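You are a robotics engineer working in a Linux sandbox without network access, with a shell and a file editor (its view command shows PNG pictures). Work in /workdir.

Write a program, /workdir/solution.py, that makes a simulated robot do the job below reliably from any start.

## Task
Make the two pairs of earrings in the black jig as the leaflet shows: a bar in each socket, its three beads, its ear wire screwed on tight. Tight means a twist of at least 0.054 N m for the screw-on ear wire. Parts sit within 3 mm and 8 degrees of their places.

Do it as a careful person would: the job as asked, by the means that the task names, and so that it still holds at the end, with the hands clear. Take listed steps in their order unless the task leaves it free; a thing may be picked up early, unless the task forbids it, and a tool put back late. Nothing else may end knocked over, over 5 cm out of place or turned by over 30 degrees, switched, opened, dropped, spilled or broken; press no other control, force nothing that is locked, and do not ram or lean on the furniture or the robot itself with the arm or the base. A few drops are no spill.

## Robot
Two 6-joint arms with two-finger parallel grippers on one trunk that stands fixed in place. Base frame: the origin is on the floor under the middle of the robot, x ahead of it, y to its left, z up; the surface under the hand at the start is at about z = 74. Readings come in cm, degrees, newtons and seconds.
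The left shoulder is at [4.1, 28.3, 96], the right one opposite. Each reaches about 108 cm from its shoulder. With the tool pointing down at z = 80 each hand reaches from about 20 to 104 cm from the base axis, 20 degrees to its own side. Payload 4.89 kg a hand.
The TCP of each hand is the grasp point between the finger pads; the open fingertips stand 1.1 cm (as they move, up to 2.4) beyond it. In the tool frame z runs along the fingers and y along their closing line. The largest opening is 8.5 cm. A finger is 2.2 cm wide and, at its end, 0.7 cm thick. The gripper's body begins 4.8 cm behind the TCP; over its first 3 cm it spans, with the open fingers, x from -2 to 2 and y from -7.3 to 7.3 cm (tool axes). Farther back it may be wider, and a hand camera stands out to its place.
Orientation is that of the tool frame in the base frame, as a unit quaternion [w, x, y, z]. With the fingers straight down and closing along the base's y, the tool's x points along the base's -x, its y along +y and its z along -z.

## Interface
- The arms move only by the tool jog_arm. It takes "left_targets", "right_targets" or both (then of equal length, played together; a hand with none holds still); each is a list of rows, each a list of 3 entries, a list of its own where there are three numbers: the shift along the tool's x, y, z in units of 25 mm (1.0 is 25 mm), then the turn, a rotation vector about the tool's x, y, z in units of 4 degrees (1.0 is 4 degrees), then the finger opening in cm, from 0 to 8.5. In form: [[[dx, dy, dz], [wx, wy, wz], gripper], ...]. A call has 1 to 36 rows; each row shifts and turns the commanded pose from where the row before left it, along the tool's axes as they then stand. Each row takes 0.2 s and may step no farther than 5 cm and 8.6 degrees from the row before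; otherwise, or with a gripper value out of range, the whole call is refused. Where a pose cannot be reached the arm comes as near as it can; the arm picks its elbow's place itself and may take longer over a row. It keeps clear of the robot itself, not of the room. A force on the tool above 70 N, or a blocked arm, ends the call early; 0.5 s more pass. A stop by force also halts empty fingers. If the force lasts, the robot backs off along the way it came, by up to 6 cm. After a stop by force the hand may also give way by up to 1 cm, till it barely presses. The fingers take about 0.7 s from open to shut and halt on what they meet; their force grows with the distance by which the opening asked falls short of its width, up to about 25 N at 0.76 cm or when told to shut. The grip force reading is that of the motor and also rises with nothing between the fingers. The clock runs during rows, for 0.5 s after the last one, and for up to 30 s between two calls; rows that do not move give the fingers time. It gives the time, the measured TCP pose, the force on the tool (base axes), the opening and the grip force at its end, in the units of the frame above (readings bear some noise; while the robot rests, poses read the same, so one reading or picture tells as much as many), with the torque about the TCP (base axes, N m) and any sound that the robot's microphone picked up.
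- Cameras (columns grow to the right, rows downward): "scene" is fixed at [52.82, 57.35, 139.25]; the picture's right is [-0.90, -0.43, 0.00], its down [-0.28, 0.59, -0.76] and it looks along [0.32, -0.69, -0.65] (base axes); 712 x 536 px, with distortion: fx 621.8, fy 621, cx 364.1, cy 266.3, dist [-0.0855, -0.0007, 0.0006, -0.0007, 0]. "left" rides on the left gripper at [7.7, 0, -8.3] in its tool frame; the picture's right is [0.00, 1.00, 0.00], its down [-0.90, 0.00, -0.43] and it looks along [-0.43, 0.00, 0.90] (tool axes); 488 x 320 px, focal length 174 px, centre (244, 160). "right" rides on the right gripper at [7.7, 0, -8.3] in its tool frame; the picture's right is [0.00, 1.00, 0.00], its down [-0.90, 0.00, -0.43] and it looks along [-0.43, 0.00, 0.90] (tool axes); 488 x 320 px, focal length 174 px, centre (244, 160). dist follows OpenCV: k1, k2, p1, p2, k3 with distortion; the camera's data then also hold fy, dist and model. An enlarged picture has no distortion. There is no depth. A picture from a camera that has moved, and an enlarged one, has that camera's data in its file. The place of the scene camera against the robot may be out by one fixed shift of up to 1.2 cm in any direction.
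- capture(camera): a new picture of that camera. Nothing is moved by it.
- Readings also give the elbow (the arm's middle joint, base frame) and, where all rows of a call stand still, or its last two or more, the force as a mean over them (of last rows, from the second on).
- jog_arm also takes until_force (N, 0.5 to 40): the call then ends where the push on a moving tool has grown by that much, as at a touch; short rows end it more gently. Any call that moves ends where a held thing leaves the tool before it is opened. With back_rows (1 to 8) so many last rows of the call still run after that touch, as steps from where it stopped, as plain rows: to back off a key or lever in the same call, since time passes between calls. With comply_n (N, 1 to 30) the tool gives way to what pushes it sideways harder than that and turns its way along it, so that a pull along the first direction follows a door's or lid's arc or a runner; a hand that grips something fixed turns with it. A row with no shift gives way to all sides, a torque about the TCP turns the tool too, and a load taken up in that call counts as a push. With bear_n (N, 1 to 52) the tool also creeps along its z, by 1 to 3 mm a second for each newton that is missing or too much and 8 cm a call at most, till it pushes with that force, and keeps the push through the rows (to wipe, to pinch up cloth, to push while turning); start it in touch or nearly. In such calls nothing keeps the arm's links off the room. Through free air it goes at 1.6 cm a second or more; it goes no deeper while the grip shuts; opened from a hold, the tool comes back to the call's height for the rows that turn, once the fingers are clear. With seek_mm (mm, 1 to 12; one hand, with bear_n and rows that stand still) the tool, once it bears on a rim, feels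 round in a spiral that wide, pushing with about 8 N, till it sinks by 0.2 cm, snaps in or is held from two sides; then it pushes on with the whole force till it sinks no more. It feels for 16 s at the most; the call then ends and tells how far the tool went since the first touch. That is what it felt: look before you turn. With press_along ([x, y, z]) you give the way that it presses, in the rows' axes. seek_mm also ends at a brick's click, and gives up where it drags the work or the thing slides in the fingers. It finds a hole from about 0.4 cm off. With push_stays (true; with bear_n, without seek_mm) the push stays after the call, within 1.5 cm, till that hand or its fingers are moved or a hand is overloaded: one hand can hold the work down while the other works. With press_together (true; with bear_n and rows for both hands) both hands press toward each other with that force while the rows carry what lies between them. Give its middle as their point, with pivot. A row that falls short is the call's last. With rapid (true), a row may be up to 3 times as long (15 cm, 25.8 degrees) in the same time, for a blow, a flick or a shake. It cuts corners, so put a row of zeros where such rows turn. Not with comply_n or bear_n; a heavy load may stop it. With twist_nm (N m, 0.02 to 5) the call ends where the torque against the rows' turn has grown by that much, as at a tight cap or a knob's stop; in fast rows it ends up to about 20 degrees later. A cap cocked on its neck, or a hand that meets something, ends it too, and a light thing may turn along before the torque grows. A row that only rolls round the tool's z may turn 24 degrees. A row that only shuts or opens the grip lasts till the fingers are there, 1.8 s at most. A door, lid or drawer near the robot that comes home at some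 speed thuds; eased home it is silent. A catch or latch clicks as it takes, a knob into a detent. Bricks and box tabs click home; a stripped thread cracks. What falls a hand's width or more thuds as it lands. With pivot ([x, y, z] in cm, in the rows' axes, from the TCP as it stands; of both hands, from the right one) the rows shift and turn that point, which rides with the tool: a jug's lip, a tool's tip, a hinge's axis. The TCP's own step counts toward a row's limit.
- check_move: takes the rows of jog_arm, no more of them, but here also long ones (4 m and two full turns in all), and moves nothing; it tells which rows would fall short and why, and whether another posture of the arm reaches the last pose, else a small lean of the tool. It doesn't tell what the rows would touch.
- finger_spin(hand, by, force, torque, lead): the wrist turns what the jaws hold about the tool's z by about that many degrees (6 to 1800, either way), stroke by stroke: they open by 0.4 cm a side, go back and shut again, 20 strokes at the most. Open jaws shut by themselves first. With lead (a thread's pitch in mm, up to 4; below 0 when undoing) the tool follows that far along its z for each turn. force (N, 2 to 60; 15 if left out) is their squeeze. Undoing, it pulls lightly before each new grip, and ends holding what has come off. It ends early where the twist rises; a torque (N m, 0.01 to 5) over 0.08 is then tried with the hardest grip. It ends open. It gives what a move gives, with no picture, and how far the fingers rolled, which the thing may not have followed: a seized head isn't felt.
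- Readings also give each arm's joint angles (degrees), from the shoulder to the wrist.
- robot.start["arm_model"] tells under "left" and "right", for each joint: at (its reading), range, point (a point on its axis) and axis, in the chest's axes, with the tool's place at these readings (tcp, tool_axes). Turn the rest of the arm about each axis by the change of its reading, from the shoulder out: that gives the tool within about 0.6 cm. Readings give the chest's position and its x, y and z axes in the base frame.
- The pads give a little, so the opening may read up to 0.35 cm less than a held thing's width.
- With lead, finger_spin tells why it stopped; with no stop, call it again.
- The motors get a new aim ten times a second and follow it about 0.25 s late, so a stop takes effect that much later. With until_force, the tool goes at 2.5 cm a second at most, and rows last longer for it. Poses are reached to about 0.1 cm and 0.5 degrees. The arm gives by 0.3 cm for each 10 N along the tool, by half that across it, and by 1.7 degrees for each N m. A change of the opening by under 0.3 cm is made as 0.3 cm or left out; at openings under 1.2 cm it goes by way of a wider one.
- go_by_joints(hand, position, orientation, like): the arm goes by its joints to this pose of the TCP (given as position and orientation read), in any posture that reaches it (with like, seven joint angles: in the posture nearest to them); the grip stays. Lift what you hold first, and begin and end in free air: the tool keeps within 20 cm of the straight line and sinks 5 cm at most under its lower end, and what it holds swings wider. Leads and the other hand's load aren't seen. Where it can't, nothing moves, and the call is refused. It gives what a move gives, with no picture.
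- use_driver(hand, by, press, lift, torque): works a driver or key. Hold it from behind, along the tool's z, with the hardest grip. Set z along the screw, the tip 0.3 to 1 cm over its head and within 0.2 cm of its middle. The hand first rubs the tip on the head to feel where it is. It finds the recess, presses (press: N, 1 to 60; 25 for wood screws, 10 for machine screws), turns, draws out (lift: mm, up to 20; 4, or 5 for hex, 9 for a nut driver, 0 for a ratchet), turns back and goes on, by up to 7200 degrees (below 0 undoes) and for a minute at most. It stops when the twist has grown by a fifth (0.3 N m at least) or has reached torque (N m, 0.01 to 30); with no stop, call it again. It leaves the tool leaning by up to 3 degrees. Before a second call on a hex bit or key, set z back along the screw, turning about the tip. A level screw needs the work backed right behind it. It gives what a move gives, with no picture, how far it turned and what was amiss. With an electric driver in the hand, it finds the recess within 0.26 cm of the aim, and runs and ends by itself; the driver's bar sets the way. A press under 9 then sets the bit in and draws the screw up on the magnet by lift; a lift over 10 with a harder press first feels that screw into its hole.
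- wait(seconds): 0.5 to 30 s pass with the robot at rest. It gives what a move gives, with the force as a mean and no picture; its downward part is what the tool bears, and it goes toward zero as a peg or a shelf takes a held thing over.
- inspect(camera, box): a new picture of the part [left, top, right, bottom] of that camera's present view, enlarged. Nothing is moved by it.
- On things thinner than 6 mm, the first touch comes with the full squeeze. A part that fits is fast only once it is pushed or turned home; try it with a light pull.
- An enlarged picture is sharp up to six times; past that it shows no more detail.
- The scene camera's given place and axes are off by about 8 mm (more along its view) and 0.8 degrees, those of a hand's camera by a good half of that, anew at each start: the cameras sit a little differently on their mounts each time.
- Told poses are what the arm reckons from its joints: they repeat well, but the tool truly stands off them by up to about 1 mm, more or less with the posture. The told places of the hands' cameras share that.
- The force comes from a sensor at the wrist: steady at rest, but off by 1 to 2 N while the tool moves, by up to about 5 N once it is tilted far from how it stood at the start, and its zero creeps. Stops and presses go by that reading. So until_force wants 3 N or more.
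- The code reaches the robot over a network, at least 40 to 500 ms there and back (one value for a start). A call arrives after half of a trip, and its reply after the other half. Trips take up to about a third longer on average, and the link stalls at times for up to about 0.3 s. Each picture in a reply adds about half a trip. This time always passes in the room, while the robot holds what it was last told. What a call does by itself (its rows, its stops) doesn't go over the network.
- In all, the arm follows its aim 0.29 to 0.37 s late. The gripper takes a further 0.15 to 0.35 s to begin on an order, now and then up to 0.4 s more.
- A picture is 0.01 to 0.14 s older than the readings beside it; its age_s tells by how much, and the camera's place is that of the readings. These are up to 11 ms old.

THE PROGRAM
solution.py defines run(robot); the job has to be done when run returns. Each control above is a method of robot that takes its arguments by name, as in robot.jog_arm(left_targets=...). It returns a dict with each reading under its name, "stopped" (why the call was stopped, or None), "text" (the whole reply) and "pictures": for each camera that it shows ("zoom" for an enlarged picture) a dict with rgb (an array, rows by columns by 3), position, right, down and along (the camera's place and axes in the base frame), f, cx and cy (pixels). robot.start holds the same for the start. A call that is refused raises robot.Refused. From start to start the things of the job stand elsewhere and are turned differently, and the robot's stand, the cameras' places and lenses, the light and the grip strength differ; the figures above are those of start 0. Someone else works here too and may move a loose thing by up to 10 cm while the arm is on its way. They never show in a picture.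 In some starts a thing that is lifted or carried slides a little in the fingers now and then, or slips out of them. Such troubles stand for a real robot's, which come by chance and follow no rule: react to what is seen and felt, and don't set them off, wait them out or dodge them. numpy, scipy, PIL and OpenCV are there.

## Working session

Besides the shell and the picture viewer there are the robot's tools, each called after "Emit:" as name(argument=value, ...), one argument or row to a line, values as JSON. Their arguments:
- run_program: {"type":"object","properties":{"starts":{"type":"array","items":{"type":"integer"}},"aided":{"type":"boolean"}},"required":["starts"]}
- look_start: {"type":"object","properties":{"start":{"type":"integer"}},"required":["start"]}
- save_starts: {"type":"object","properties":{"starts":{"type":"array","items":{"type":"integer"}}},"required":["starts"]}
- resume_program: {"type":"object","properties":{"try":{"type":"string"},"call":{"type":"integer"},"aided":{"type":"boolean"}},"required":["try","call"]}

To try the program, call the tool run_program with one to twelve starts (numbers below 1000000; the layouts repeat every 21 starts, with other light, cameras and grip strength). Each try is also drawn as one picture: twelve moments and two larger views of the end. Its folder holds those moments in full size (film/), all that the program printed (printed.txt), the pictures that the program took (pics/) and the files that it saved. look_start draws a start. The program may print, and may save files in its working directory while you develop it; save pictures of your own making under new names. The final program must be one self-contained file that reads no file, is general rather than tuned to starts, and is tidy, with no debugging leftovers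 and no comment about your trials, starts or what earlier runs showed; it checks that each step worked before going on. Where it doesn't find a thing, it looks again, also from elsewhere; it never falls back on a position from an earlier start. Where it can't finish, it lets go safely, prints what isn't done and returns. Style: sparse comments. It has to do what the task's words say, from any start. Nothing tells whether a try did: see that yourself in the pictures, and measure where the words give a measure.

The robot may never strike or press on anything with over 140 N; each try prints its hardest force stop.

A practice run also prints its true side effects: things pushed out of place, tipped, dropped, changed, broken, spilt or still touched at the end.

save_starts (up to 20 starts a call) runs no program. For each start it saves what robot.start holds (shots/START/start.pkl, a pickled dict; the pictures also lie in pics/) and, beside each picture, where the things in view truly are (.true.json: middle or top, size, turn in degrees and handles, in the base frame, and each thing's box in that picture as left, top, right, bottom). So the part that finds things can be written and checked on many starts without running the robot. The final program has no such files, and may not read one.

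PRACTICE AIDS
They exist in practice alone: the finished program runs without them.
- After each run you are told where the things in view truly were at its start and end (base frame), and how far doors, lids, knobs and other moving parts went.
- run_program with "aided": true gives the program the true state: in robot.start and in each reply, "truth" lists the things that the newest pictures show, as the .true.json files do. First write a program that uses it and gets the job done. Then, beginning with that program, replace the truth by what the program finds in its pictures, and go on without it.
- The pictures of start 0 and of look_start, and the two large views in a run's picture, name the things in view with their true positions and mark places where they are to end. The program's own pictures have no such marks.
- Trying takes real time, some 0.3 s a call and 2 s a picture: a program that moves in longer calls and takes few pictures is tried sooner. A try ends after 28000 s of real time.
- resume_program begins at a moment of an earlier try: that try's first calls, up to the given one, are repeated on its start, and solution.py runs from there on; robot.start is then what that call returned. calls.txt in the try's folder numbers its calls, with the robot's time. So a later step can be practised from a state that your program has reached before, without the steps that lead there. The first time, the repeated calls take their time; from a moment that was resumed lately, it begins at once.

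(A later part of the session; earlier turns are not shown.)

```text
35 cal right [75.14 -0.75 76.53] 90.16 [ 0.74  0.53 -0.11  0.2   0.3  -0.19] 0.98
38 leaflet [15.4   1.2  -2.48] 5.600000000000005 0.97
98 survey missing [] t 164.4
134 push bar True 0.33 [0.   0.01] [ 0.7 -0.2 -0.3]
139 push bar True 0.34 [-0.06 -0.04] [ 0.7 -0.2  0.1]
183 push bar True 0.28 [-0.02 -0.02] [1.8 0.2 1.6]
484 tight 14 14 0.18 1.25 t 949.9
490 plan wire 1 left [ 7.48 28.08 -1.92] lies 88 tilt 0 [-1.26  0.75  1.83] 3.297671538031027 3.0 None t 952.9
497 LAY DOWN wire 1
584 tight 14 16 0.16 1.25 t 1207.1
590 plan wire 2 right [ -9.31 -11.85  -1.1 ] lies 90 tilt 0 [-0.5   0.    1.93] 2.5 1.5 None t 1215.2
597 LAY DOWN wire 2
685 tight 14 14 0.17 1.25 t 1463.9
699 TROUBLE wire 3 <run_path>.Trouble: the fingers did not close on the wire None 2.52
781 tight 14 12 0.16 1.25 t 1707.1
calls 790 real 3747 cpu 81

start 13: the program ran to its end; ended at 1510 s after 851 calls; force stops 0; side effects: none; picture: runs/038_start13/film.png
truly, at the start (base frame, cm): earring bar middle [89.7, 13.3, 77.6], turned -90.0 degrees; chunky pink bicone middle [70.3, 2.9, 75.6], turned 139.0 degrees; silver rondelle middle [65.4, -13.4, 74.4], turned 165.0 degrees; chunky pink bicone middle [93.8, 28.5, 74.8], turned 163.0 degrees; earring bar middle [89.7, 17.9, 77.6], turned -90.0 degrees; chunky pink bicone middle [69.8, 17.9, 75.6], turned 144.0 degrees; silver rondelle middle [72.2, -10.6, 75.2], turned 58.0 degrees; chunky pink bicone middle [73.4, 21.1, 75.6], turned 37.0 degrees; earring bar middle [89.7, -13.7, 77.6], turned -90.0 degrees; chunky purple bicone middle [70.4, -17.1, 75.6], turned -151.0 degrees; silver rondelle middle [84.4, -17.5, 75.2], turned 67.0 degrees; chunky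 teal bicone middle [62.7, 14.3, 74.7], turned -161.0 degrees; earring bar middle [89.7, -18.3, 77.6], turned -90.0 degrees; chunky purple bicone middle [71.4, -22.8, 75.6], turned -91.0 degrees; silver rondelle middle [81.5, -15.3, 75.2], turned 25.0 degrees; chunky teal bicone middle [89.1, -34.1, 74.8], turned 15.0 degrees
truly, at the end (base frame, cm): earring bar middle [84.3, 2.0, 78.8], turned -90.0 degrees; chunky pink bicone middle [84.4, 1.9, 77.9], turned 118.0 degrees; silver rondelle middle [84.2, -6.9, 79.1], turned -177.0 degrees; chunky pink bicone middle [84.4, 6.3, 77.9], turned -154.0 degrees; earring bar middle [84.4, 6.3, 78.8], turned -88.0 degrees; chunky pink bicone middle [84.3, 1.9, 80.3], turned 138.0 degrees; chunky pink bicone middle [84.4, 6.3, 80.3], turned 19.0 degrees; earring bar middle [84.3, -2.5, 78.8], turned -92.0 degrees; chunky purple bicone middle [84.2, -2.5, 77.9], turned -107.0 degrees; silver rondelle middle [84.3, -2.4, 79.1], turned 166.0 degrees; chunky teal bicone middle [84.3, -6.9, 80.3], turned 63.0 degrees; earring bar middle [84.3, -6.9, 78.8], turned -95.0 degrees; chunky purple bicone middle [84.2, -6.9, 77.9], turned -64.0 degrees; chunky teal bicone middle [84.3, -2.4, 80.3], turned 48.0 degrees; screw-on ear wire middle [84.1, -6.6, 82.6], turned -59.0 degrees; screw-on ear wire middle [84.1, 6.2, 82.6], turned 17.0 degrees
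18 cal left [84.29 -0.18 76.56] -0.08 [ 0.55 -0.08 -0.53  0.36 -0.25  0.94] 0.94
35 cal right [84.24 -0.25 76.49] -0.13 [ 0.33 -0.09  0.34 -0.32  0.35  0.76] 0.95
37 leaflet [16.2   4.4  -2.48] 3.552713678800501e-15 0.99
102 survey missing ['wire'] t 121.9
266 LAY DOWN rondelle 0
413 push teal True 2.05 [ 0.03 -0.01] [ 2.   0.1 -1.3]
418 push teal True 2.1 [ 0.15 -0.09] [ 1.9  0.3 -1.6]
427 plan wire 0 left [-18.55   7.62  -1.67] lies 77 tilt 0 [-0.36 -0.85  2.25] 4.333999116998544 2.3 None t 605.1
434 LAY DOWN wire 0
455 LAY DOWN wire 0
536 tight 13 196 0.25 1.24 t 836.5
615 tight 13 184 0.27 1.2 t 1012.0
624 drag wire right [ 0.02 -0.02  0.09] [-1.8  0.   0. ] [-1.2  0.9  0.9]
625 dragged [-1.85 -0.07 -0.2 ] [-1.   1.2  0.1] None
632 drag wire right [0.04 0.   0.02] [-1.8  0.   0. ] [-0.4  0.4  0.6]
633 dragged [-1.79 -0.02 -0.12] [-0.8  0.5  0.2] None
642 drag wire right [0.01 0.03 0.06] [-1.8  0.   0. ] [-0.6  1.1  1.1]
643 dragged [-1.81 -0.01 -0.11] [-0.3  1.2 -0.4] None
648 plan wire 2 right [-18.41  -5.84  -1.92] lies 87 tilt 0 [-0.48  1.    1.89] 3.628476449059664 4.5 None t 1072.4
655 LAY DOWN wire 2
675 LAY DOWN wire 2
697 push wire True 0.33 [ 0.05 -0.02] [-3.9   1.89  2.1 ]
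758 tight 13 167 0.28 1.2 t 1312.5
843 tight 14 21 0.28 1.2 t 1497.0
calls 852 real 3507 cpu 109

start 15: the program ran to its end; ended at 1936 s after 1173 calls; force stops 0; side effects: none; picture: runs/038_start15/film.png
truly, at the start (base frame, cm): earring bar middle [89.7, 13.3, 77.6], turned -90.0 degrees; chunky pink bicone middle [74.6, 9.7, 75.6], turned 79.0 degrees; silver rondelle middle [67.9, -14.8, 75.2], turned -61.0 degrees; chunky pink bicone middle [77.9, 15.2, 75.6], turned -173.0 degrees; earring bar middle [89.7, 17.9, 77.6], turned -90.0 degrees; chunky pink bicone middle [70.3, 22.6, 75.6], turned 30.0 degrees; silver rondelle middle [72.2, 30.6, 74.4], turned -153.0 degrees; chunky pink bicone middle [65.4, -6.1, 74.8], turned 113.0 degrees; earring bar middle [89.7, -13.7, 77.6], turned -90.0 degrees; chunky purple bicone middle [75.8, -13.5, 75.6], turned 156.0 degrees; silver rondelle middle [68.3, 14.0, 75.2], turned 105.0 degrees; chunky teal bicone middle [69.7, 9.3, 75.6], turned -63.0 degrees; earring bar middle [89.7, -18.3, 77.6], turned -90.0 degrees; chunky purple bicone middle [79.6, -24.5, 75.6], turned 167.0 degrees; silver rondelle middle [73.3, -19.5, 75.2], turned 70.0 degrees; chunky teal bicone middle [80.3, -21.2, 75.6], turned -144.0 degrees
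truly, at the end (base frame, cm): earring bar middle [84.2, 2.0, 78.8], turned -91.0 degrees; chunky pink bicone middle [84.1, 2.0, 77.9], turned 74.0 degrees; silver rondelle middle [84.3, -6.9, 79.1], turned -54.0 degrees; chunky pink bicone middle [84.1, 6.3, 77.9], turned 163.0 degrees; earring bar middle [84.2, 6.4, 78.8], turned -92.0 degrees; chunky pink bicone middle [84.1, 6.4, 80.3], turned 4.0 degrees; silver rondelle middle [84.1, 6.3, 79.1], turned -165.0 degrees; chunky pink bicone middle [84.1, 2.0, 80.3], turned 139.0 degrees; earring bar middle [84.2, -2.4, 78.8], turned -92.0 degrees; chunky purple bicone middle [84.1, -2.5, 77.9], turned -153.0 degrees; silver rondelle middle [84.1, 2.0, 79.1], turned 103.0 degrees; chunky teal bicone middle [84.2, -6.8, 80.3], turned -45.0 degrees; earring bar middle [84.2, -6.8, 78.8], turned -90.0 degrees; chunky purple bicone middle [84.3, -6.9, 77.9], turned -68.0 degrees; silver rondelle middle [84.2, -2.5, 79.1], turned 73.0 degrees; chunky teal bicone middle [84.1, -2.5, 80.3], turned -177.0 degrees
18 cal left [84.19 -0.24 76.57] 0.11 [-0.39  0.33  0.31 -0.26  0.47 -0.4 ] 0.99
35 cal right [84.19 -0.18 76.34] 0.01 [ 0.11  0.02  0.09 -0.29 -0.55 -0.71] 0.97
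37 leaflet [17.4   9.2  -2.48] 1.400000000000004 0.93
96 survey missing [] t 109.4
337 LAY DOWN pink 0
424 plan wire 0 left [ 6.8  27.82 -1.81] lies 67 tilt 0 [-0.82  0.    1.86] 2.357304084864364 3.5 None t 574.0
431 LAY DOWN wire 0
510 tight 14 16 0.25 1.19 t 800.9
533 LAY DOWN wire 1
615 tight 14 12 0.39 1.23 t 1030.2
621 plan wire 2 right [-16.05 -19.82  -1.15] lies 90 tilt 0 [ 1.09 -0.75  1.93] 4.093583972119023 1.9 None t 1036.3
628 LAY DOWN wire 2
643 not there wire [-9.51 -0.02 -1.17]
694 plan wire 2 right [-19.03   1.48  -1.89] lies 89 tilt 0 [-0.66  1.03  1.89] 4.269803412403595 2.3 None t 1164.2
701 LAY DOWN wire 2
780 tight 13 169 0.24 1.19 t 1365.7
1172 Traceback (most recent call last):
  File "solution.py", line 1503, in run
    assemble(bench)
    ~~~~~~~~^^^^^^^
  File "solution.py", line 1477, in assemble
    add_part(bench, socket)
    ~~~~~~~~^^^^^^^^^^^^^^^
  File "solution.py", line 1287, in add_part
    part = supply(bench, name, socket)
  File "solution.py", line 1281, in supply
    raise LookupError(f'no {name} is to be found')
LookupError: no wire is to be found

Stopped because no wire is to be found. Not done: earring 4: wire, tightening
calls 1174 real 3440 cpu 257

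start 16: the program ran to its end; ended at 1571 s after 899 calls; force stops 0; side effects: none; picture: runs/038_start16/film.png
truly, at the start (base frame, cm): earring bar middle [89.7, 13.3, 77.6], turned -90.0 degrees; chunky pink bicone middle [71.7, -7.0, 75.6], turned -109.0 degrees; silver rondelle middle [69.5, 8.0, 75.2], turned 25.0 degrees; chunky pink bicone middle [80.9, 23.8, 75.6], turned 180.0 degrees; earring bar middle [89.7, 17.9, 77.6], turned -90.0 degrees; chunky pink bicone middle [69.2, 24.0, 75.6], turned -116.0 degrees; silver rondelle middle [65.2, -13.5, 74.4], turned -159.0 degrees; chunky pink bicone middle [73.7, 28.7, 74.8], turned -54.0 degrees; earring bar middle [89.7, -13.7, 77.6], turned -90.0 degrees; chunky purple bicone middle [76.0, -14.5, 75.6], turned -134.0 degrees; silver rondelle middle [94.2, -28.1, 74.4], turned -159.0 degrees; chunky teal bicone middle [68.8, 12.7, 75.6], turned 162.0 degrees; earring bar middle [89.7, -18.3, 77.6], turned -90.0 degrees; chunky purple bicone middle [84.8, -34.0, 74.8], turned -34.0 degrees; silver rondelle middle [64.6, 14.4, 74.4], turned 83.0 degrees; chunky teal bicone middle [83.3, -21.5, 75.6], turned -135.0 degrees
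truly, at the end (base frame, cm): chunky pink bicone middle [84.2, 2.1, 80.3], turned -87.0 degrees; chunky pink bicone middle [84.2, 2.1, 77.9], turned 115.0 degrees; chunky pink bicone middle [84.3, 6.4, 80.3], turned -133.0 degrees; silver rondelle middle [84.2, -2.3, 79.1], turned -136.0 degrees; chunky pink bicone middle [84.2, 6.5, 77.9], turned -18.0 degrees; earring bar middle [84.2, -2.4, 78.8], turned -90.0 degrees; chunky purple bicone middle [84.1, -2.4, 77.9], turned -60.0 degrees; silver rondelle middle [84.2, -6.9, 79.1], turned -47.0 degrees; chunky teal bicone middle [84.2, -6.9, 80.3], turned -174.0 degrees; earring bar middle [84.2, -6.8, 78.8], turned -31.0 degrees; chunky purple bicone middle [84.2, -6.9, 77.9], turned 29.0 degrees; chunky teal bicone middle [84.2, -2.3, 80.3], turned -85.0 degrees; screw-on ear wire middle [84.5, 6.2, 82.6], turned 149.0 degrees; screw-on ear wire middle [84.5, 1.8, 82.6], turned 149.0 degrees; screw-on ear wire middle [84.5, -7.0, 82.6], turned 141.0 degrees; screw-on ear wire middle [84.5, -2.5, 82.6], turned 157.0 degrees
18 cal left [84.22 -0.3  76.53] 0.09 [ 0.45  0.12 -0.13  0.16 -0.01 -0.1 ] 0.98
35 cal right [84.26 -0.22 76.54] 0.22 [-0.18  0.37 -0.45 -0.13  0.33  0.45] 0.98
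37 leaflet [17.8   1.6  -2.48] 5.600000000000005 0.81
92 survey missing [] t 101.7
160 TROUBLE bar 3 <run_path>.Trouble: the hand was stopped on its way stopped in row 1 (right hand): the held thing left the tool; the commanded pose is now the measured one 0.0
247 LAY DOWN pink 0
360 LAY DOWN rondelle 1
384 push rondelle True -0.26 [-0.05  0.02] [0.2 0.5 1.9]
574 tight 13 176 0.19 1.25 t 871.5
590 LAY DOWN wire 1
674 tight 14 19 0.22 1.25 t 1089.9
690 LAY DOWN wire 2
773 tight 14 17 0.29 1.25 t 1304.7
779 plan wire 3 right [-16.02  -5.8   -1.11] lies 89 tilt 0 [0.93 0.94 1.85] 4.4728670162033835 2.3 None t 1307.0
786 LAY DOWN wire 3
807 LAY DOWN wire 3
891 tight 14 15 0.28 1.25 t 1558.2
calls 900 real 3674 cpu 105

start 22: the program ran to its end; ended at 1374 s after 718 calls; force stops 0; side effects: none; picture: runs/038_start22/film.png
truly, at the start (base frame, cm): earring bar middle [89.7, 13.3, 77.6], turned -90.0 degrees; chunky pink bicone middle [82.5, 25.6, 75.6], turned -67.0 degrees; silver rondelle middle [80.8, 15.3, 75.2], turned 168.0 degrees; chunky pink bicone middle [75.8, 8.9, 75.6], turned 162.0 degrees; earring bar middle [89.7, 17.9, 77.6], turned -90.0 degrees; chunky pink bicone middle [68.4, 11.3, 75.6], turned -66.0 degrees; silver rondelle middle [92.1, 28.7, 74.4], turned 95.0 degrees; chunky pink bicone middle [69.4, 23.2, 75.6], turned -105.0 degrees; earring bar middle [89.7, -13.7, 77.6], turned -90.0 degrees; chunky purple bicone middle [70.8, -11.5, 75.6], turned -95.0 degrees; silver rondelle middle [65.5, -5.7, 74.4], turned -31.0 degrees; chunky teal bicone middle [65.4, 0.5, 74.8], turned 106.0 degrees; earring bar middle [89.7, -18.3, 77.6], turned -90.0 degrees; chunky purple bicone middle [78.5, -21.5, 75.6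], turned -166.0 degrees; silver rondelle middle [92.9, -28.9, 74.4], turned 143.0 degrees; chunky teal bicone middle [84.1, -33.7, 74.8], turned 103.0 degrees
truly, at the end (base frame, cm): earring bar middle [84.2, 2.1, 78.8], turned -91.0 degrees; chunky pink bicone middle [84.2, 6.4, 77.9], turned -17.0 degrees; silver rondelle middle [84.2, 2.0, 79.1], turned 99.0 degrees; chunky pink bicone middle [84.2, 2.0, 77.9], turned 117.0 degrees; earring bar middle [84.2, 6.4, 78.8], turned -91.0 degrees; chunky pink bicone middle [84.2, 2.0, 80.3], turned -87.0 degrees; silver rondelle middle [84.2, 6.4, 79.1], turned -8.0 degrees; chunky pink bicone middle [84.2, 6.4, 80.3], turned -116.0 degrees; earring bar middle [84.2, -2.3, 78.8], turned -90.0 degrees; chunky purple bicone middle [84.2, -2.3, 77.9], turned -63.0 degrees; silver rondelle middle [84.2, -2.3, 79.1], turned -13.0 degrees; chunky teal bicone middle [84.2, -2.3, 80.3], turned 107.0 degrees; earring bar middle [84.2, -6.7, 78.8], turned -93.0 degrees; chunky purple bicone middle [84.2, -6.7, 77.9], turned -63.0 degrees; silver rondelle middle [84.2, -6.7, 79.1], turned -108.0 degrees; chunky teal bicone middle [84.2, -6.7, 80.3], turned 136.0 degrees
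18 cal left [84.29 -0.15 76.44] -0.23 [-0.01  0.36  0.78 -0.07  0.18 -0.39] 0.99
35 cal right [84.23 -0.25 76.45] 0.23 [-0.52  0.68 -0.02  0.48 -0.07 -0.33] 0.99
37 leaflet [16.2  -8.4  -2.48] -4.1999999999999975 0.76
94 survey missing [] t 114.4
393 plan wire 0 left [-15.63  17.47  -1.13] lies 89 tilt 0 [ 0.46 -0.94  1.85] 4.07382462757927 3.3 None t 565.2
400 LAY DOWN wire 0
478 tight 13 189 0.23 1.25 t 803.3
552 tight 13 171 0.17 1.2 t 982.0
633 tight 13 195 0.17 1.2 t 1177.8
710 tight 13 170 0.18 1.2 t 1360.5
calls 719 real 3398 cpu 66

start 23: the program ran to its end; ended at 1862 s after 998 calls; force stops 0; side effects: none; picture: runs/038_start23/film.png
truly, at the start (base frame, cm): earring bar middle [89.7, 13.3, 77.6], turned -90.0 degrees; chunky pink bicone middle [74.4, -13.8, 75.7], turned -157.0 degrees; silver rondelle middle [76.5, 23.8, 75.2], turned 71.0 degrees; chunky pink bicone middle [72.4, 23.7, 75.6], turned -6.0 degrees; earring bar middle [89.7, 17.9, 77.6], turned -90.0 degrees; chunky pink bicone middle [83.5, 14.5, 75.6], turned 142.0 degrees; silver rondelle middle [68.9, 16.9, 75.2], turned 171.0 degrees; chunky pink bicone middle [77.9, 16.9, 75.6], turned 96.0 degrees; earring bar middle [89.7, -13.7, 77.6], turned -90.0 degrees; chunky purple bicone middle [83.2, -17.5, 75.6], turned 14.0 degrees; silver rondelle middle [68.2, -17.0, 75.2], turned 144.0 degrees; chunky teal bicone middle [69.8, -25.7, 75.6], turned 59.0 degrees; earring bar middle [89.7, -18.3, 77.6], turned -90.0 degrees; chunky purple bicone middle [81.8, -33.5, 74.8], turned 38.0 degrees; silver rondelle middle [65.3, -3.7, 74.4], turned 120.0 degrees; chunky teal bicone middle [90.6, -30.9, 74.8], turned 60.0 degrees
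truly, at the end (base frame, cm): chunky pink bicone middle [84.2, 2.0, 80.3], turned 64.0 degrees; chunky pink bicone middle [84.2, 6.5, 80.3], turned 46.0 degrees; earring bar middle [84.1, 6.4, 78.8], turned -90.0 degrees; chunky pink bicone middle [84.2, 2.1, 77.9], turned 163.0 degrees; silver rondelle middle [84.2, 2.0, 79.1], turned 148.0 degrees; chunky pink bicone middle [84.1, 6.5, 77.9], turned 28.0 degrees; earring bar middle [84.2, -2.4, 78.8], turned -94.0 degrees; chunky purple bicone middle [84.2, -2.4, 77.9], turned 73.0 degrees; silver rondelle middle [84.2, -2.4, 79.1], turned 166.0 degrees; chunky teal bicone middle [84.2, -2.4, 80.3], turned 51.0 degrees; earring bar middle [84.2, -6.8, 78.8], turned -92.0 degrees; chunky purple bicone middle [84.2, -6.9, 77.9], turned 72.0 degrees; silver rondelle middle [84.2, -6.9, 79.1], turned 139.0 degrees; chunky teal bicone middle [84.2, -6.9, 80.3], turned 95.0 degrees; screw-on ear wire middle [84.3, -2.7, 82.6], turned 124.0 degrees; screw-on ear wire middle [84.5, -6.8, 82.6], turned 178.0 degrees
18 cal left [84.09 -0.29 76.61] 0.19 [ 0.5  -0.37 -0.41 -0.55  0.16  0.32] 0.99
35 cal right [84.18 -0.14 76.46] 0.52 [ 0.26  0.18 -0.52 -0.39 -0.   -0.5 ] 0.98
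37 leaflet [18.2   3.2  -2.48] 1.400000000000004 0.94
92 survey missing [] t 113.4
277 LAY DOWN rondelle 1
358 not there pink [ -9.9  -13.6   -0.88]
364 plan pink 1 right [-12.51 -13.71  -0.96] lies 55 tilt 0 [-0.89  0.    1.78] 2.976713051920263 5.1 None t 536.6
370 LAY DOWN pink 1
388 TROUBLE pink 1 <run_path>.Trouble: the hand was stopped on its way stopped in row 20 (right hand): the held thing left the tool; the commanded pose is now the measured one 0.0
412 plan pink 1 left [-16.04   4.1   -0.94] lies 56 tilt 0 [0.83 0.   1.78] 2.5478580414675362 3.5 None t 626.5
418 LAY DOWN pink 1
436 LAY DOWN pink 1
454 LAY DOWN pink 1
472 LAY DOWN pink 1
490 LAY DOWN pink 1
526 TROUBLE teal 2 <run_path>.Trouble: the hand was stopped on its way stopped in row 9 (right hand): the held thing left the tool; the commanded pose is now the measured one 0.0
565 LAY DOWN teal 3
591 plan wire 0 left [-18.45  16.9   -1.89] lies 88 tilt 0 [-0.48  1.    1.86] 3.626829293031097 4.1 None t 831.7
598 LAY DOWN wire 0
673 tight 13 152 0.23 1.22 t 1145.5
692 TROUBLE wire 1 <run_path>.Trouble: the hand was stopped on its way stopped in row 21 (left hand): the held thing left the tool; the commanded pose is now the measured one 0.0
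704 push wire True 0.28 [-0.02 -0.  ] [-0.4 -0.8  0.2]
767 tight 13 193 0.26 1.22 t 1360.0
776 TROUBLE wire 2 <run_path>.Trouble: the wire is not where it was None 2.47
780 not there wire [-11.25 -12.99  -1.13]
872 tight 14 15 0.24 1.22 t 1585.2
878 plan wire 3 left [-19.34   4.83  -1.92] lies 88 tilt 0 [-0.13  0.93  1.86] 4.472295327772018 2.3 None t 1592.0
885 LAY DOWN wire 3
907 LAY DOWN wire 3
990 tight 13 188 0.25 1.22 t 1849.1
calls 999 real 3866 cpu 123

start 26: the program ran to its end; ended at 1449 s after 784 calls; force stops 0; side effects: none; picture: runs/038_start26/film.png
truly, at the start (base frame, cm): earring bar middle [89.7, 3.3, 77.6], turned -90.0 degrees; chunky pink bicone middle [73.1, 0.5, 75.6], turned 75.0 degrees; silver rondelle middle [81.2, 13.5, 75.2], turned -9.0 degrees; chunky pink bicone middle [77.1, 6.9, 75.6], turned 31.0 degrees; earring bar middle [89.7, 7.9, 77.6], turned -90.0 degrees; chunky pink bicone middle [90.6, 18.6, 74.8], turned -52.0 degrees; silver rondelle middle [71.2, 15.4, 75.2], turned 150.0 degrees; chunky pink bicone middle [78.8, 2.7, 75.6], turned 117.0 degrees; earring bar middle [89.7, -23.7, 77.6], turned -90.0 degrees; chunky purple bicone middle [70.4, -7.5, 75.6], turned 112.0 degrees; silver rondelle middle [70.7, -17.8, 75.2], turned -67.0 degrees; chunky teal bicone middle [78.9, -0.8, 75.6], turned 50.0 degrees; earring bar middle [89.7, -28.3, 77.6], turned -90.0 degrees; chunky purple bicone middle [83.6, -32.6, 75.6], turned -13.0 degrees; silver rondelle middle [83.6, -22.6, 75.2], turned -127.0 degrees; chunky teal bicone middle [72.9, -43.9, 74.8], turned 168.0 degrees
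truly, at the end (base frame, cm): earring bar middle [84.2, -8.0, 78.8], turned -92.0 degrees; chunky pink bicone middle [84.2, -8.0, 80.3], turned 80.0 degrees; silver rondelle middle [84.2, -3.6, 79.1], turned -33.0 degrees; chunky pink bicone middle [84.2, -3.6, 80.3], turned 3.0 degrees; earring bar middle [84.2, -3.6, 78.8], turned -94.0 degrees; chunky pink bicone middle [84.2, -3.7, 77.9], turned -19.0 degrees; silver rondelle middle [84.2, -16.9, 79.1], turned 84.0 degrees; chunky pink bicone middle [84.2, -8.1, 77.9], turned 118.0 degrees; earring bar middle [84.2, -12.4, 78.8], turned -92.0 degrees; chunky purple bicone middle [84.2, -16.9, 77.9], turned 166.0 degrees; silver rondelle middle [84.2, -8.0, 79.1], turned -61.0 degrees; chunky teal bicone middle [84.2, -12.5, 80.3], turned 80.0 degrees; earring bar middle [84.2, -16.8, 78.8], turned -31.0 degrees; chunky purple bicone middle [84.2, -12.5, 77.9], turned 74.0 degrees; silver rondelle middle [84.2, -12.5, 79.1], turned -58.0 degrees; chunky teal bicone middle [84.2, -16.9, 80.3], turned -142.0 degrees
18 cal left [ 84.12 -10.28  76.53] 0.14 [-0.53  0.1   0.06  0.08  0.25  0.16] 0.98
35 cal right [ 84.17 -10.15  76.38] 0.03 [0.42 0.12 0.02 0.27 0.08 0.71] 0.98
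37 leaflet [16.2  -2.   -2.48] -2.799999999999997 0.76
96 survey missing [] t 116.9
161 TROUBLE bar 3 <run_path>.Trouble: the hand was stopped on its way stopped in row 2 (right hand): the held thing left the tool; the commanded pose is now the measured one 0.0
235 LAY DOWN purple 2
506 tight 14 17 0.17 1.25 t 813.2
512 plan wire 1 left [-18.47  16.36  -1.91] lies 88 tilt 0 [-0.92  1.02  1.93] 4.276840458614479 2.4 None t 819.9
519 LAY DOWN wire 1
607 tight 13 196 0.15 1.2 t 1042.0
690 tight 14 8 0.14 1.2 t 1237.7
776 tight 14 7 0.15 1.2 t 1435.0
calls 785 real 3509 cpu 75

start 27: the program ran to its end; ended at 878 s after 459 calls; force stops 0; side effects: none; picture: runs/038_start27/film.png
truly, at the start (base frame, cm): earring bar middle [89.7, 13.3, 77.6], turned -90.0 degrees; chunky pink bicone middle [68.0, 2.5, 75.6], turned -91.0 degrees; silver rondelle middle [76.0, 20.7, 75.2], turned 118.0 degrees; chunky pink bicone middle [71.1, 14.2, 75.6], turned -137.0 degrees; earring bar middle [89.7, 17.9, 77.6], turned -90.0 degrees; chunky pink bicone middle [73.0, 6.6, 75.6], turned -131.0 degrees; silver rondelle middle [82.8, 28.4, 74.4], turned -45.0 degrees; chunky pink bicone middle [78.4, 25.4, 75.6], turned -42.0 degrees; earring bar middle [89.7, -13.7, 77.6], turned -90.0 degrees; chunky purple bicone middle [76.0, -16.6, 75.6], turned 26.0 degrees; silver rondelle middle [70.2, -25.3, 75.2], turned -136.0 degrees; chunky teal bicone middle [69.0, 5.4, 75.6], turned 98.0 degrees; earring bar middle [89.7, -18.3, 77.6], turned -90.0 degrees; chunky purple bicone middle [74.0, -25.7, 75.6], turned 51.0 degrees; silver rondelle middle [72.1, -2.9, 75.2], turned -99.0 degrees; chunky teal bicone middle [86.0, -32.4, 74.8], turned -62.0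 degrees
truly, at the end (base frame, cm): earring bar middle [87.2, 14.7, 75.4], turned -126.0 degrees; chunky pink bicone middle [68.0, 2.5, 75.6], turned -90.0 degrees; silver rondelle middle [76.0, 20.7, 75.2], turned 118.0 degrees; chunky pink bicone middle [71.1, 14.2, 75.6], turned -137.0 degrees; earring bar middle [84.2, 6.4, 78.8], turned -89.0 degrees; chunky pink bicone middle [73.0, 6.6, 75.6], turned -131.0 degrees; silver rondelle middle [82.8, 28.4, 74.4], turned -45.0 degrees; chunky pink bicone middle [78.4, 25.4, 75.6], turned -42.0 degrees; earring bar middle [84.2, 2.0, 78.8], turned -89.0 degrees; chunky purple bicone middle [76.0, -16.6, 75.6], turned 27.0 degrees; silver rondelle middle [70.2, -25.3, 75.2], turned -136.0 degrees; chunky teal bicone middle [69.0, 5.4, 75.6], turned 98.0 degrees; earring bar middle [84.2, -2.4, 78.8], turned -88.0 degrees; chunky purple bicone middle [74.0, -25.7, 75.6], turned 51.0 degrees; silver rondelle middle [72.1, -2.9, 75.2], turned -99.0 degrees; chunky teal bicone middle [86.0, -32.4, 74.8], turned -62.0 degrees
18 cal left [84.18 -0.06 76.59] -0.21 [ 0.13 -0.2   0.33 -0.61  0.03  0.1 ] 0.97
35 cal right [84.23 -0.23 76.42] -0.18 [-0.07 -0.44 -0.01 -0.09 -0.11 -0.69] 0.98
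37 leaflet [17.8  -9.2  -2.48] 7.000000000000007 0.84
96 survey missing [] t 151.0
125 TROUBLE bar 1 <run_path>.Trouble: the hand was stopped on its way stopped in row 1 (left hand): the held thing left the tool; the commanded pose is now the measured one 0.0
458 Traceback (most recent call last):
  File "solution.py", line 1503, in run
    assemble(bench)
    ~~~~~~~~^^^^^^^
  File "solution.py", line 1477, in assemble
    add_part(bench, socket)
    ~~~~~~~~^^^^^^^^^^^^^^^
  File "solution.py", line 1287, in add_part
    part = supply(bench, name, socket)
  File "solution.py", line 1281, in supply
    raise LookupError(f'no {name} is to be found')
LookupError: no bar is to be found

Stopped because no bar is to be found. Not done: earring 1: pink, rondelle, pink, wire, tightening; earring 2: pink, rondelle, pink, wire, tightening; earring 3: purple, rondelle, teal, wire, tightening; earring 4: bar, purple, rondelle, teal, wire, tightening
calls 460 real 1195 cpu 203

start 31: the program ran to its end; ended at 1344 s after 727 calls; force stops 0; side effects: none; picture: runs/038_start31/film.png
truly, at the start (base frame, cm): earring bar middle [94.7, 3.3, 77.6], turned -90.0 degrees; chunky pink bicone middle [73.1, -2.5, 75.6], turned -139.0 degrees; silver rondelle middle [77.5, 18.2, 74.4], turned -9.0 degrees; chunky pink bicone middle [78.6, 4.7, 75.6], turned 18.0 degrees; earring bar middle [94.7, 7.9, 77.6], turned -90.0 degrees; chunky pink bicone middle [77.5, 10.2, 75.6], turned 157.0 degrees; silver rondelle middle [73.0, 12.6, 75.2], turned -108.0 degrees; chunky pink bicone middle [75.8, -11.6, 75.6], turned 43.0 degrees; earring bar middle [94.7, -23.7, 77.6], turned -90.0 degrees; chunky purple bicone middle [73.1, -25.5, 75.6], turned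 14.0 degrees; silver rondelle middle [73.2, -16.5, 75.2], turned 141.0 degrees; chunky teal bicone middle [81.3, -0.9, 75.6], turned 77.0 degrees; earring bar middle [94.7, -28.3, 77.6], turned -90.0 degrees; chunky purple bicone middle [97.2, -43.5, 74.8], turned -30.0 degrees; silver rondelle middle [83.8, -25.6, 75.2], turned 51.0 degrees; chunky teal bicone middle [91.3, -39.2, 74.8], turned -109.0 degrees
truly, at the end (base frame, cm): earring bar middle [89.2, -8.0, 78.8], turned -95.0 degrees; chunky pink bicone middle [89.2, -3.6, 80.3], turned 128.0 degrees; silver rondelle middle [89.2, -3.6, 79.1], turned -110.0 degrees; chunky pink bicone middle [89.2, -8.0, 77.9], turned 117.0 degrees; earring bar middle [89.2, -3.6, 78.8], turned -94.0 degrees; chunky pink bicone middle [89.2, -3.6, 77.9], turned 27.0 degrees; silver rondelle middle [89.2, -8.0, 79.1], turned -92.0 degrees; chunky pink bicone middle [89.2, -8.0, 80.3], turned 34.0 degrees; earring bar middle [89.2, -12.4, 78.8], turned -91.0 degrees; chunky purple bicone middle [89.2, -12.5, 77.9], turned 118.0 degrees; silver rondelle middle [89.2, -16.8, 79.1], turned -166.0 degrees; chunky teal bicone middle [89.2, -12.5, 80.3], turned 82.0 degrees; earring bar middle [89.2, -16.8, 78.8], turned -95.0 degrees; chunky purple bicone middle [89.2, -16.7, 77.9], turned 27.0 degrees; silver rondelle middle [89.2, -12.4, 79.1], turned 22.0 degrees; chunky teal bicone middle [89.2, -16.8, 80.3], turned -24.0 degrees
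18 cal left [ 89.23 -10.14  76.46] -0.02 [-0.4   0.05  0.04 -0.15 -0.11  1.7 ] 0.99
35 cal right [ 89.1  -10.15  76.33] 0.1 [ 0.26  0.16  0.08 -0.26 -0.32  0.09] 0.97
37 leaflet [18.2   1.2  -2.48] 2.8000000000000043 1.0
92 survey missing [] t 111.6
310 push rondelle True -0.25 [ 0.08 -0.02] [-0.6  0.4  1.5]
460 tight 13 173 0.19 1.23 t 753.8
478 push wire True 0.34 [-0.02 -0.02] [-1.1 -0.   1.3]
540 tight 14 12 0.19 1.2 t 936.6
556 LAY DOWN wire 2
574 push wire True 0.31 [ 0.01 -0.01] [-1.39  3.4   3.7 ]
640 tight 14 19 0.18 1.2 t 1152.5
719 tight 13 186 0.22 1.23 t 1331.0
calls 728 real 3573 cpu 69
```

```bash
cd /workdir; wc -l src/*.py; ls runs | tail -15; cat src/a_base.py src/b_arm.py
```

```text
  165 src/a_base.py
  142 src/b_arm.py
   86 src/c_jig.py
  116 src/d_shapes.py
  119 src/e_fit.py
  111 src/f_bench.py
  150 src/g_find.py
  182 src/h_plan.py
  247 src/i_handle.py
  132 src/j_screw.py
   58 src/k_run.py
 1508 total
037_start2
037_start3
037_start9
038_start0
038_start12
038_start13
038_start15
038_start16
038_start20
038_start22
038_start23
038_start26
038_start27
038_start3
038_start31
"""Makes two pairs of bead earrings in their jig. Lengths are in cm, angles in degrees."""
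from dataclasses import dataclass, replace
from itertools import product

import cv2
import numpy as np
from scipy.linalg import block_diag
from scipy.ndimage import maximum_filter, median_filter
from scipy.optimize import least_squares
from scipy.spatial import ConvexHull
from scipy.spatial.distance import cdist
from scipy.spatial.transform import Rotation

UP = np.array([0., 0., 1.])
CAMERA = np.array([7.7, 0., -8.3])
FINGERTIP = 2.38
LEAST_BEND = 10
TABLE_HEIGHT = 74.

# All work is done in the jig's frame: origin amid the sockets, level with their rings, stripes at -x, pink at +y.
TABLE, TRAY, RIM, JIG_TOP = -2.48, -1.68, -1.15, -.4
JIG_HALF = (3, 9.8)
TRAY_FRONT, TRAY_BACK, TRAY_SIDE = -17.5, 11.5, 27
TABLE_FRONT, BACK_WALL, SIDE_WALL = -24, 57.5, -66
SOCKETS = (6.6, 2.2, -2.2, -6.6)
HOLDERS = [(5.5, y) for y in (18.1, 13.5, -13.5, -18.1)]
PEGS = [(x, side * y) for x in (.5, -4.5, -9.5) for y in (13.5, 18.1, 22.7) for side in (1, -1) if x > -9 or y < 20]
BAR_TIP = 5.12
HUES = dict(pink=338, purple=273, teal=166)
SILVER = ('rondelle', 'wire', 'bar')
TIGHT = .08  # N m, with a margin over the .054 that is asked
FREE_STROKES = 11  # half turns that an ear wire runs freely on its thread

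# The leaflet's steps: what goes to each socket, and the height of its centre there.
STEPS = ((('bar',) * 4, .07), (('pink', 'pink', 'purple', 'purple'), 1.42), (('rondelle',) * 4, 2.62),
         (('pink', 'pink', 'teal', 'teal'), 3.82), (('wire',) * 4, 5.24))


class Trouble(Exception):
    """Something went wrong that another try may mend."""


def turn(vector):
    return Rotation.from_rotvec(np.asarray(vector, float), degrees=True).as_matrix()


def heading(yaw):
    a = np.radians(yaw)
    return np.stack([np.cos(a), np.sin(a), 0 * a], -1)


def bearing(vector):
    return np.degrees(np.arctan2(vector[1], vector[0]))


def wrap(angle, period=360):
    return (angle + period / 2) % period - period / 2


def norm(vector):
    return np.linalg.norm(vector, axis=-1)


def unit(vector):
    return vector / np.maximum(norm(vector), 1e-9)[..., None]


def angle(a, b):
    return np.degrees(np.arccos(np.clip(a @ b, -1, 1)))


def apart(a, b):
    return norm((np.asarray(a) - b)[..., :2])


class Pose:
    """A hand's pose: the TCP, its yaw, and the horizontal way that the fingers lean (length: degrees)."""

    def __init__(self, p, yaw, lean=(0, 0, 0)):
        self.p, self.yaw, self.lean = np.array(p, float), float(yaw), np.array(lean, float)
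        self.R = turn(np.cross(self.lean, UP)) @ turn([0, 0, yaw]) @ np.diag([-1., 1., -1.])

    @classmethod
    def holding(cls, point, in_tool, yaw, lean=(0, 0, 0)):
        pose = cls(point, yaw, lean)
        pose.p -= pose.R @ in_tool
        return pose

    def moved(self, by):
        return Pose(self.p + by, self.yaw, self.lean)

    def at_height(self, z):
        return self.moved(UP * (z - self.p[2]))

    def toward(self, other, s):
        return Pose(self.p + s * (other.p - self.p), self.yaw + s * (other.yaw - self.yaw),
                    self.lean + s * (other.lean - self.lean))


class Frame:
    def __init__(self, origin=(0, 0, 0), yaw=0):
        self.origin, self.yaw, self.R = np.array(origin, float), yaw, turn([0, 0, yaw])

    def place(self, points):
        return np.asarray(points, float) @ self.R.T + self.origin

    def local(self, points):
        return (np.asarray(points, float) - self.origin) @ self.R


class View:
    """A picture with its camera; fix corrects the camera's mount (a turn and a shift in its own axes)."""

    def __init__(self, picture, frame=Frame(), fix=np.zeros(6)):
        self.rgb = np.asarray(picture['rgb'])
        self.f, self.centre = picture['f'], np.array([picture['cx'], picture['cy']]) - .5
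        u, _, vt = np.linalg.svd(np.array([picture[k] for k in ('right', 'down', 'along')], float).T)
        self.told = frame.local(picture['position']), frame.R.T @ u @ vt
        self.image = cv2.GaussianBlur(self.rgb.astype(np.float32), (0, 0), .9)
        self.clear = np.ones(self.rgb.shape[:2], np.uint8)
        self.correct(fix)

    def correct(self, fix):
        p, R = self.told
        self.p, self.R = p + R @ fix[3:], R @ turn(fix[:3])
        return self

    def pixel(self, points):
        d = (points - self.p) @ self.R
        return d[..., :2] / np.maximum(d[..., 2:], .01) * self.f + self.centre

    def on_level(self, pixels, z):
        d = (np.asarray(pixels) - self.centre) / self.f
        d = np.concatenate([d, np.ones_like(d[..., :1])], -1) @ self.R.T
        return self.p + d * (z - self.p[2]) / d[..., 2:]

    def shows(self, pixels, border=3):
        return ((pixels > border) & (pixels < np.array(self.rgb.shape[1::-1]) - 1 - border)).all(-1)

    def scale(self, point):
        return self.f / ((point - self.p) @ self.R[:, 2])

    def across(self, point):
        """Two directions at right angles to the line of sight."""
        ray = unit(point - self.p)
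        right = unit(np.cross(self.R[:, 1], ray))
        return np.array([right, np.cross(ray, right)])

    def hide(self, points, margin):
        if not len(points):
            return
        outline = cv2.convexHull(self.pixel(points).clip(-3000, 3000).astype(np.int32))
        cv2.fillConvexPoly(self.clear, outline, 0)
        cv2.polylines(self.clear, [outline], True, 0, 2 * margin + 1)


def sample(image, pixels):
    flat = np.clip(pixels, -9, 9999).astype(np.float32).reshape(-1, 2)
    padded = np.resize(flat, (-(-len(flat) // 512), 512, 2))
    found = cv2.remap(image, padded, None, cv2.INTER_LINEAR, borderMode=cv2.BORDER_REPLICATE)
    return found.reshape(-1, *image.shape[2:])[:len(flat)].reshape(*pixels.shape[:-1], *image.shape[2:])


def blur(image, sigma):
    return cv2.GaussianBlur(image.astype(np.float32), (0, 0), sigma)


def hand_boxes(opening):
    """The hand as boxes (low corner, high corner) in the half of the tool frame with y above 0."""
    g = opening / 2
    return np.array([[(-1.1, g, -1.4), (1.1, g + .7, FINGERTIP)], [(-1.1, g, -1.4), (1.1, g + 1.3, 1.5)],
                     [(-1.4, g, -2), (1.4, g + 2.1, -.9)], [(-2, 0, -4), (2, g + 3.2, -1.8)],
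                     [(-2, 0, -5.5), (2, g / 2 + 5, -4)], [(-3.8, 0, -8), (3.8, 6.9, -5.5)],
                     [(-4.6, 0, -22), (4.6, 4.6, -8)], [(4, 0, -12), (9.5, 2.5, -7.6)]])


def corners(box):
    return np.array(list(product(*box.T)))


class Arm:
    """One arm, with its poses and pictures in the jig's frame as this arm sees it."""

    def __init__(self, robot, name, jig):
        self.robot, self.name = robot, name
        model, chest = robot.start['arm_model'][name], np.array(robot.start['chest position'])
        joints, across = np.array(model['point']) + chest, unit(np.array(model['axis'][1]))
        tcp, along = np.array(model['tcp']) + chest, np.array(model['tool_axes'][2])
        self.hand_length = (tcp - joints[5]) @ along
        wrist = tcp - self.hand_length * along
        self.upper, self.fore, self.link = (norm(np.cross(d, across)) for d in (
            joints[3] - joints[1], joints[4] - joints[3], wrist - joints[4]))
        self.offset = (wrist - joints[0]) @ across
        self.base = jig.local(joints[0])
        self.home = Pose(jig.local(joints[0] * [1, .85, 1] + [42, 0, 8]), -jig.yaw)
        self.jig, self.fix, self.grip, self.load = jig, np.zeros(6), 3, None
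        self.read(robot.start)

    def read(self, reply):
        self.reply = reply
        w, x, y, z = reply[self.name + '_orientation']
        self.p = self.jig.local(reply[self.name + '_position'])
        self.R = self.jig.R.T @ Rotation.from_quat([x, y, z, w]).as_matrix()
        self.opening, self.squeeze = reply[self.name + '_opening'], reply[self.name + '_grip_force']
        self.force = np.array(reply[self.name + '_wrist_force']) @ self.jig.R
        self.twist = reply[self.name + '_moment'][2]
        along = self.R[:, 2]
        lean = unit(along * [1, 1, 0]) * np.degrees(np.arctan2(norm(along[:2]), -along[2]))
        self.pose = self.solve(Pose(self.p, bearing(-turn(np.cross(UP, lean)) @ self.R[:, 0]), lean))[0]

    def adopt(self, found):
        self.jig = Frame(self.jig.place(found.origin), self.jig.yaw + found.yaw)
        self.base, self.home = found.local(self.base), Pose(found.local(self.home.p), -self.jig.yaw)
        self.read(self.reply)

    def solve(self, pose):
        """The pose with its yaw wound into the last joint's range, that joint, the elbow's bend and the arm's line."""
        wrist = pose.p - self.hand_length * pose.R[:, 2]
        swing = bearing(wrist - self.base) - np.degrees(np.arcsin(self.offset / max(apart(wrist, self.base), 20)))
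        swing = wrap(swing + self.jig.yaw) - self.jig.yaw
        out, across = heading(swing), heading(swing + 90)
        link = unit(np.cross(pose.R[:, 2], across))
        roll = np.degrees(np.arctan2(-link @ pose.R[:, 1], -link @ pose.R[:, 0]))
        knuckle = wrist - self.link * link
        r, h = (knuckle - self.base) @ out, knuckle[2] - self.base[2]
        bend = np.arccos(np.clip((r * r + h * h - self.upper ** 2 - self.fore ** 2) / (2 * self.upper * self.fore), -1, 1))
        lift = np.arctan2(h, r) + np.arctan2(self.fore * np.sin(bend), self.upper + self.fore * np.cos(bend))
        elbow = self.base + self.upper * (np.cos(lift) * out + np.sin(lift) * UP)
        bends = wrist, knuckle, knuckle - self.offset * across, elbow
        line = np.vstack([np.linspace(a, b, count) for a, b, count in zip(bends, bends[1:], (2, 3, 7))])
        return Pose(pose.p, swing + roll + wrap(pose.yaw - swing - roll), pose.lean), roll, np.degrees(bend), line

    def reaches(self, pose, least_bend=14, most_roll=172):
        _, roll, bend, _ = self.solve(pose)
        return least_bend < bend < 148 and abs(roll) < most_roll

    def outward(self, point):
        return unit((point - self.base) * [1, 1, 0])

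    def within_reach(self, pose):
        """A pose in free air, drawn toward the shoulder as far as it takes to reach it."""
        for step in np.arange(0, 15, .5):
            drawn = pose.moved(-step * self.outward(pose.p))
            if self.reaches(drawn, 10):
                return drawn
        return pose

    def jog(self, rows, **options):
        """Plays rows of (shift, turn, opening); tells whether they ran without a stop."""
        rows = [[[float(x) / 2.5 for x in d], [float(x) / 4 for x in w], float(g)] for d, w, g in rows]
        for first in range(0, len(rows), 36):
            self.read(self.robot.jog_arm(**{self.name + '_targets': rows[first:first + 36]}, **options))
            if self.reply['stopped']:
                return False
        return True

    def still(self, count=1):
        return [((0, 0, 0), (0, 0, 0), self.grip)] * count

    def go(self, *poses, settle=0, brisk=False):
        rows, start, p, R = [], self.pose, self.p, self.R
        pace, turning = (6, 15) if brisk else (3.6, 7.6)
        for goal in poses:
            swing = np.hypot(goal.yaw - start.yaw, norm(goal.lean - start.lean))
            count = int(max(norm(goal.p - start.p) / pace, swing / turning)) + 1
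            for k in range(count):
                pose = start.toward(goal, (k + 1) / count)
                rows.append((R.T @ (pose.p - p), Rotation.from_matrix(R.T @ pose.R).as_rotvec(True), self.grip))
                p, R = pose.p, pose.R
            rows += self.still(settle if goal is poses[-1] else 1)
            start = goal
        if not self.jog(rows, rapid=brisk):
            raise Trouble('the hand was stopped on its way')

    def shift(self, by, step=2., **options):
        count = int(norm(by) / step) + 1
        return self.jog([(self.R.T @ by / count, (0, 0, 0), self.grip)] * count, **options)

    def trim(self, point):
        """The arm moves in whole millimetres; this takes the nearest one."""
        for _ in range(2):
            error = self.jig.R @ (point - self.p)
            if abs(error[:2]).max() < .065 and abs(error[2]) < .09:
                break
            self.shift(np.round(error, 1) @ self.jig.R)

    def feel(self, by, force=4, step=.15):
        """Moves till a touch; tells whether there was one."""
        return not self.shift(np.asarray(by, float), step, until_force=force)

        self.grip = opening
        self.jog(self.still())

    def inspect(self, point, span):
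        """An enlarged picture, span wide at the point."""
        x, y, z = self.R.T @ (point - self.p) - CAMERA
        depth = max(.903 * z - .43 * x, 1)
        width = int(np.clip(174.5 * span / depth, 82, 480))
        size = np.array([width, round(width * 320 / 488)])
        middle = np.array([244, 160]) + 174.5 / depth * np.array([y, -.903 * x - .43 * z])
        corner = np.clip(np.round(middle - size / 2), 0, [488, 320] - size)
        reply = self.robot.inspect(camera=self.name, box=[int(v) for v in (*corner, *(corner + size))])
        view = View(reply['pictures']['zoom'], self.jig, self.fix)
        for box, side in product(hand_boxes(self.opening)[:3], (1, -1)):
            view.hide(corners(box) * [1, side, 1] @ self.R.T + self.p, 2)
        return view
```

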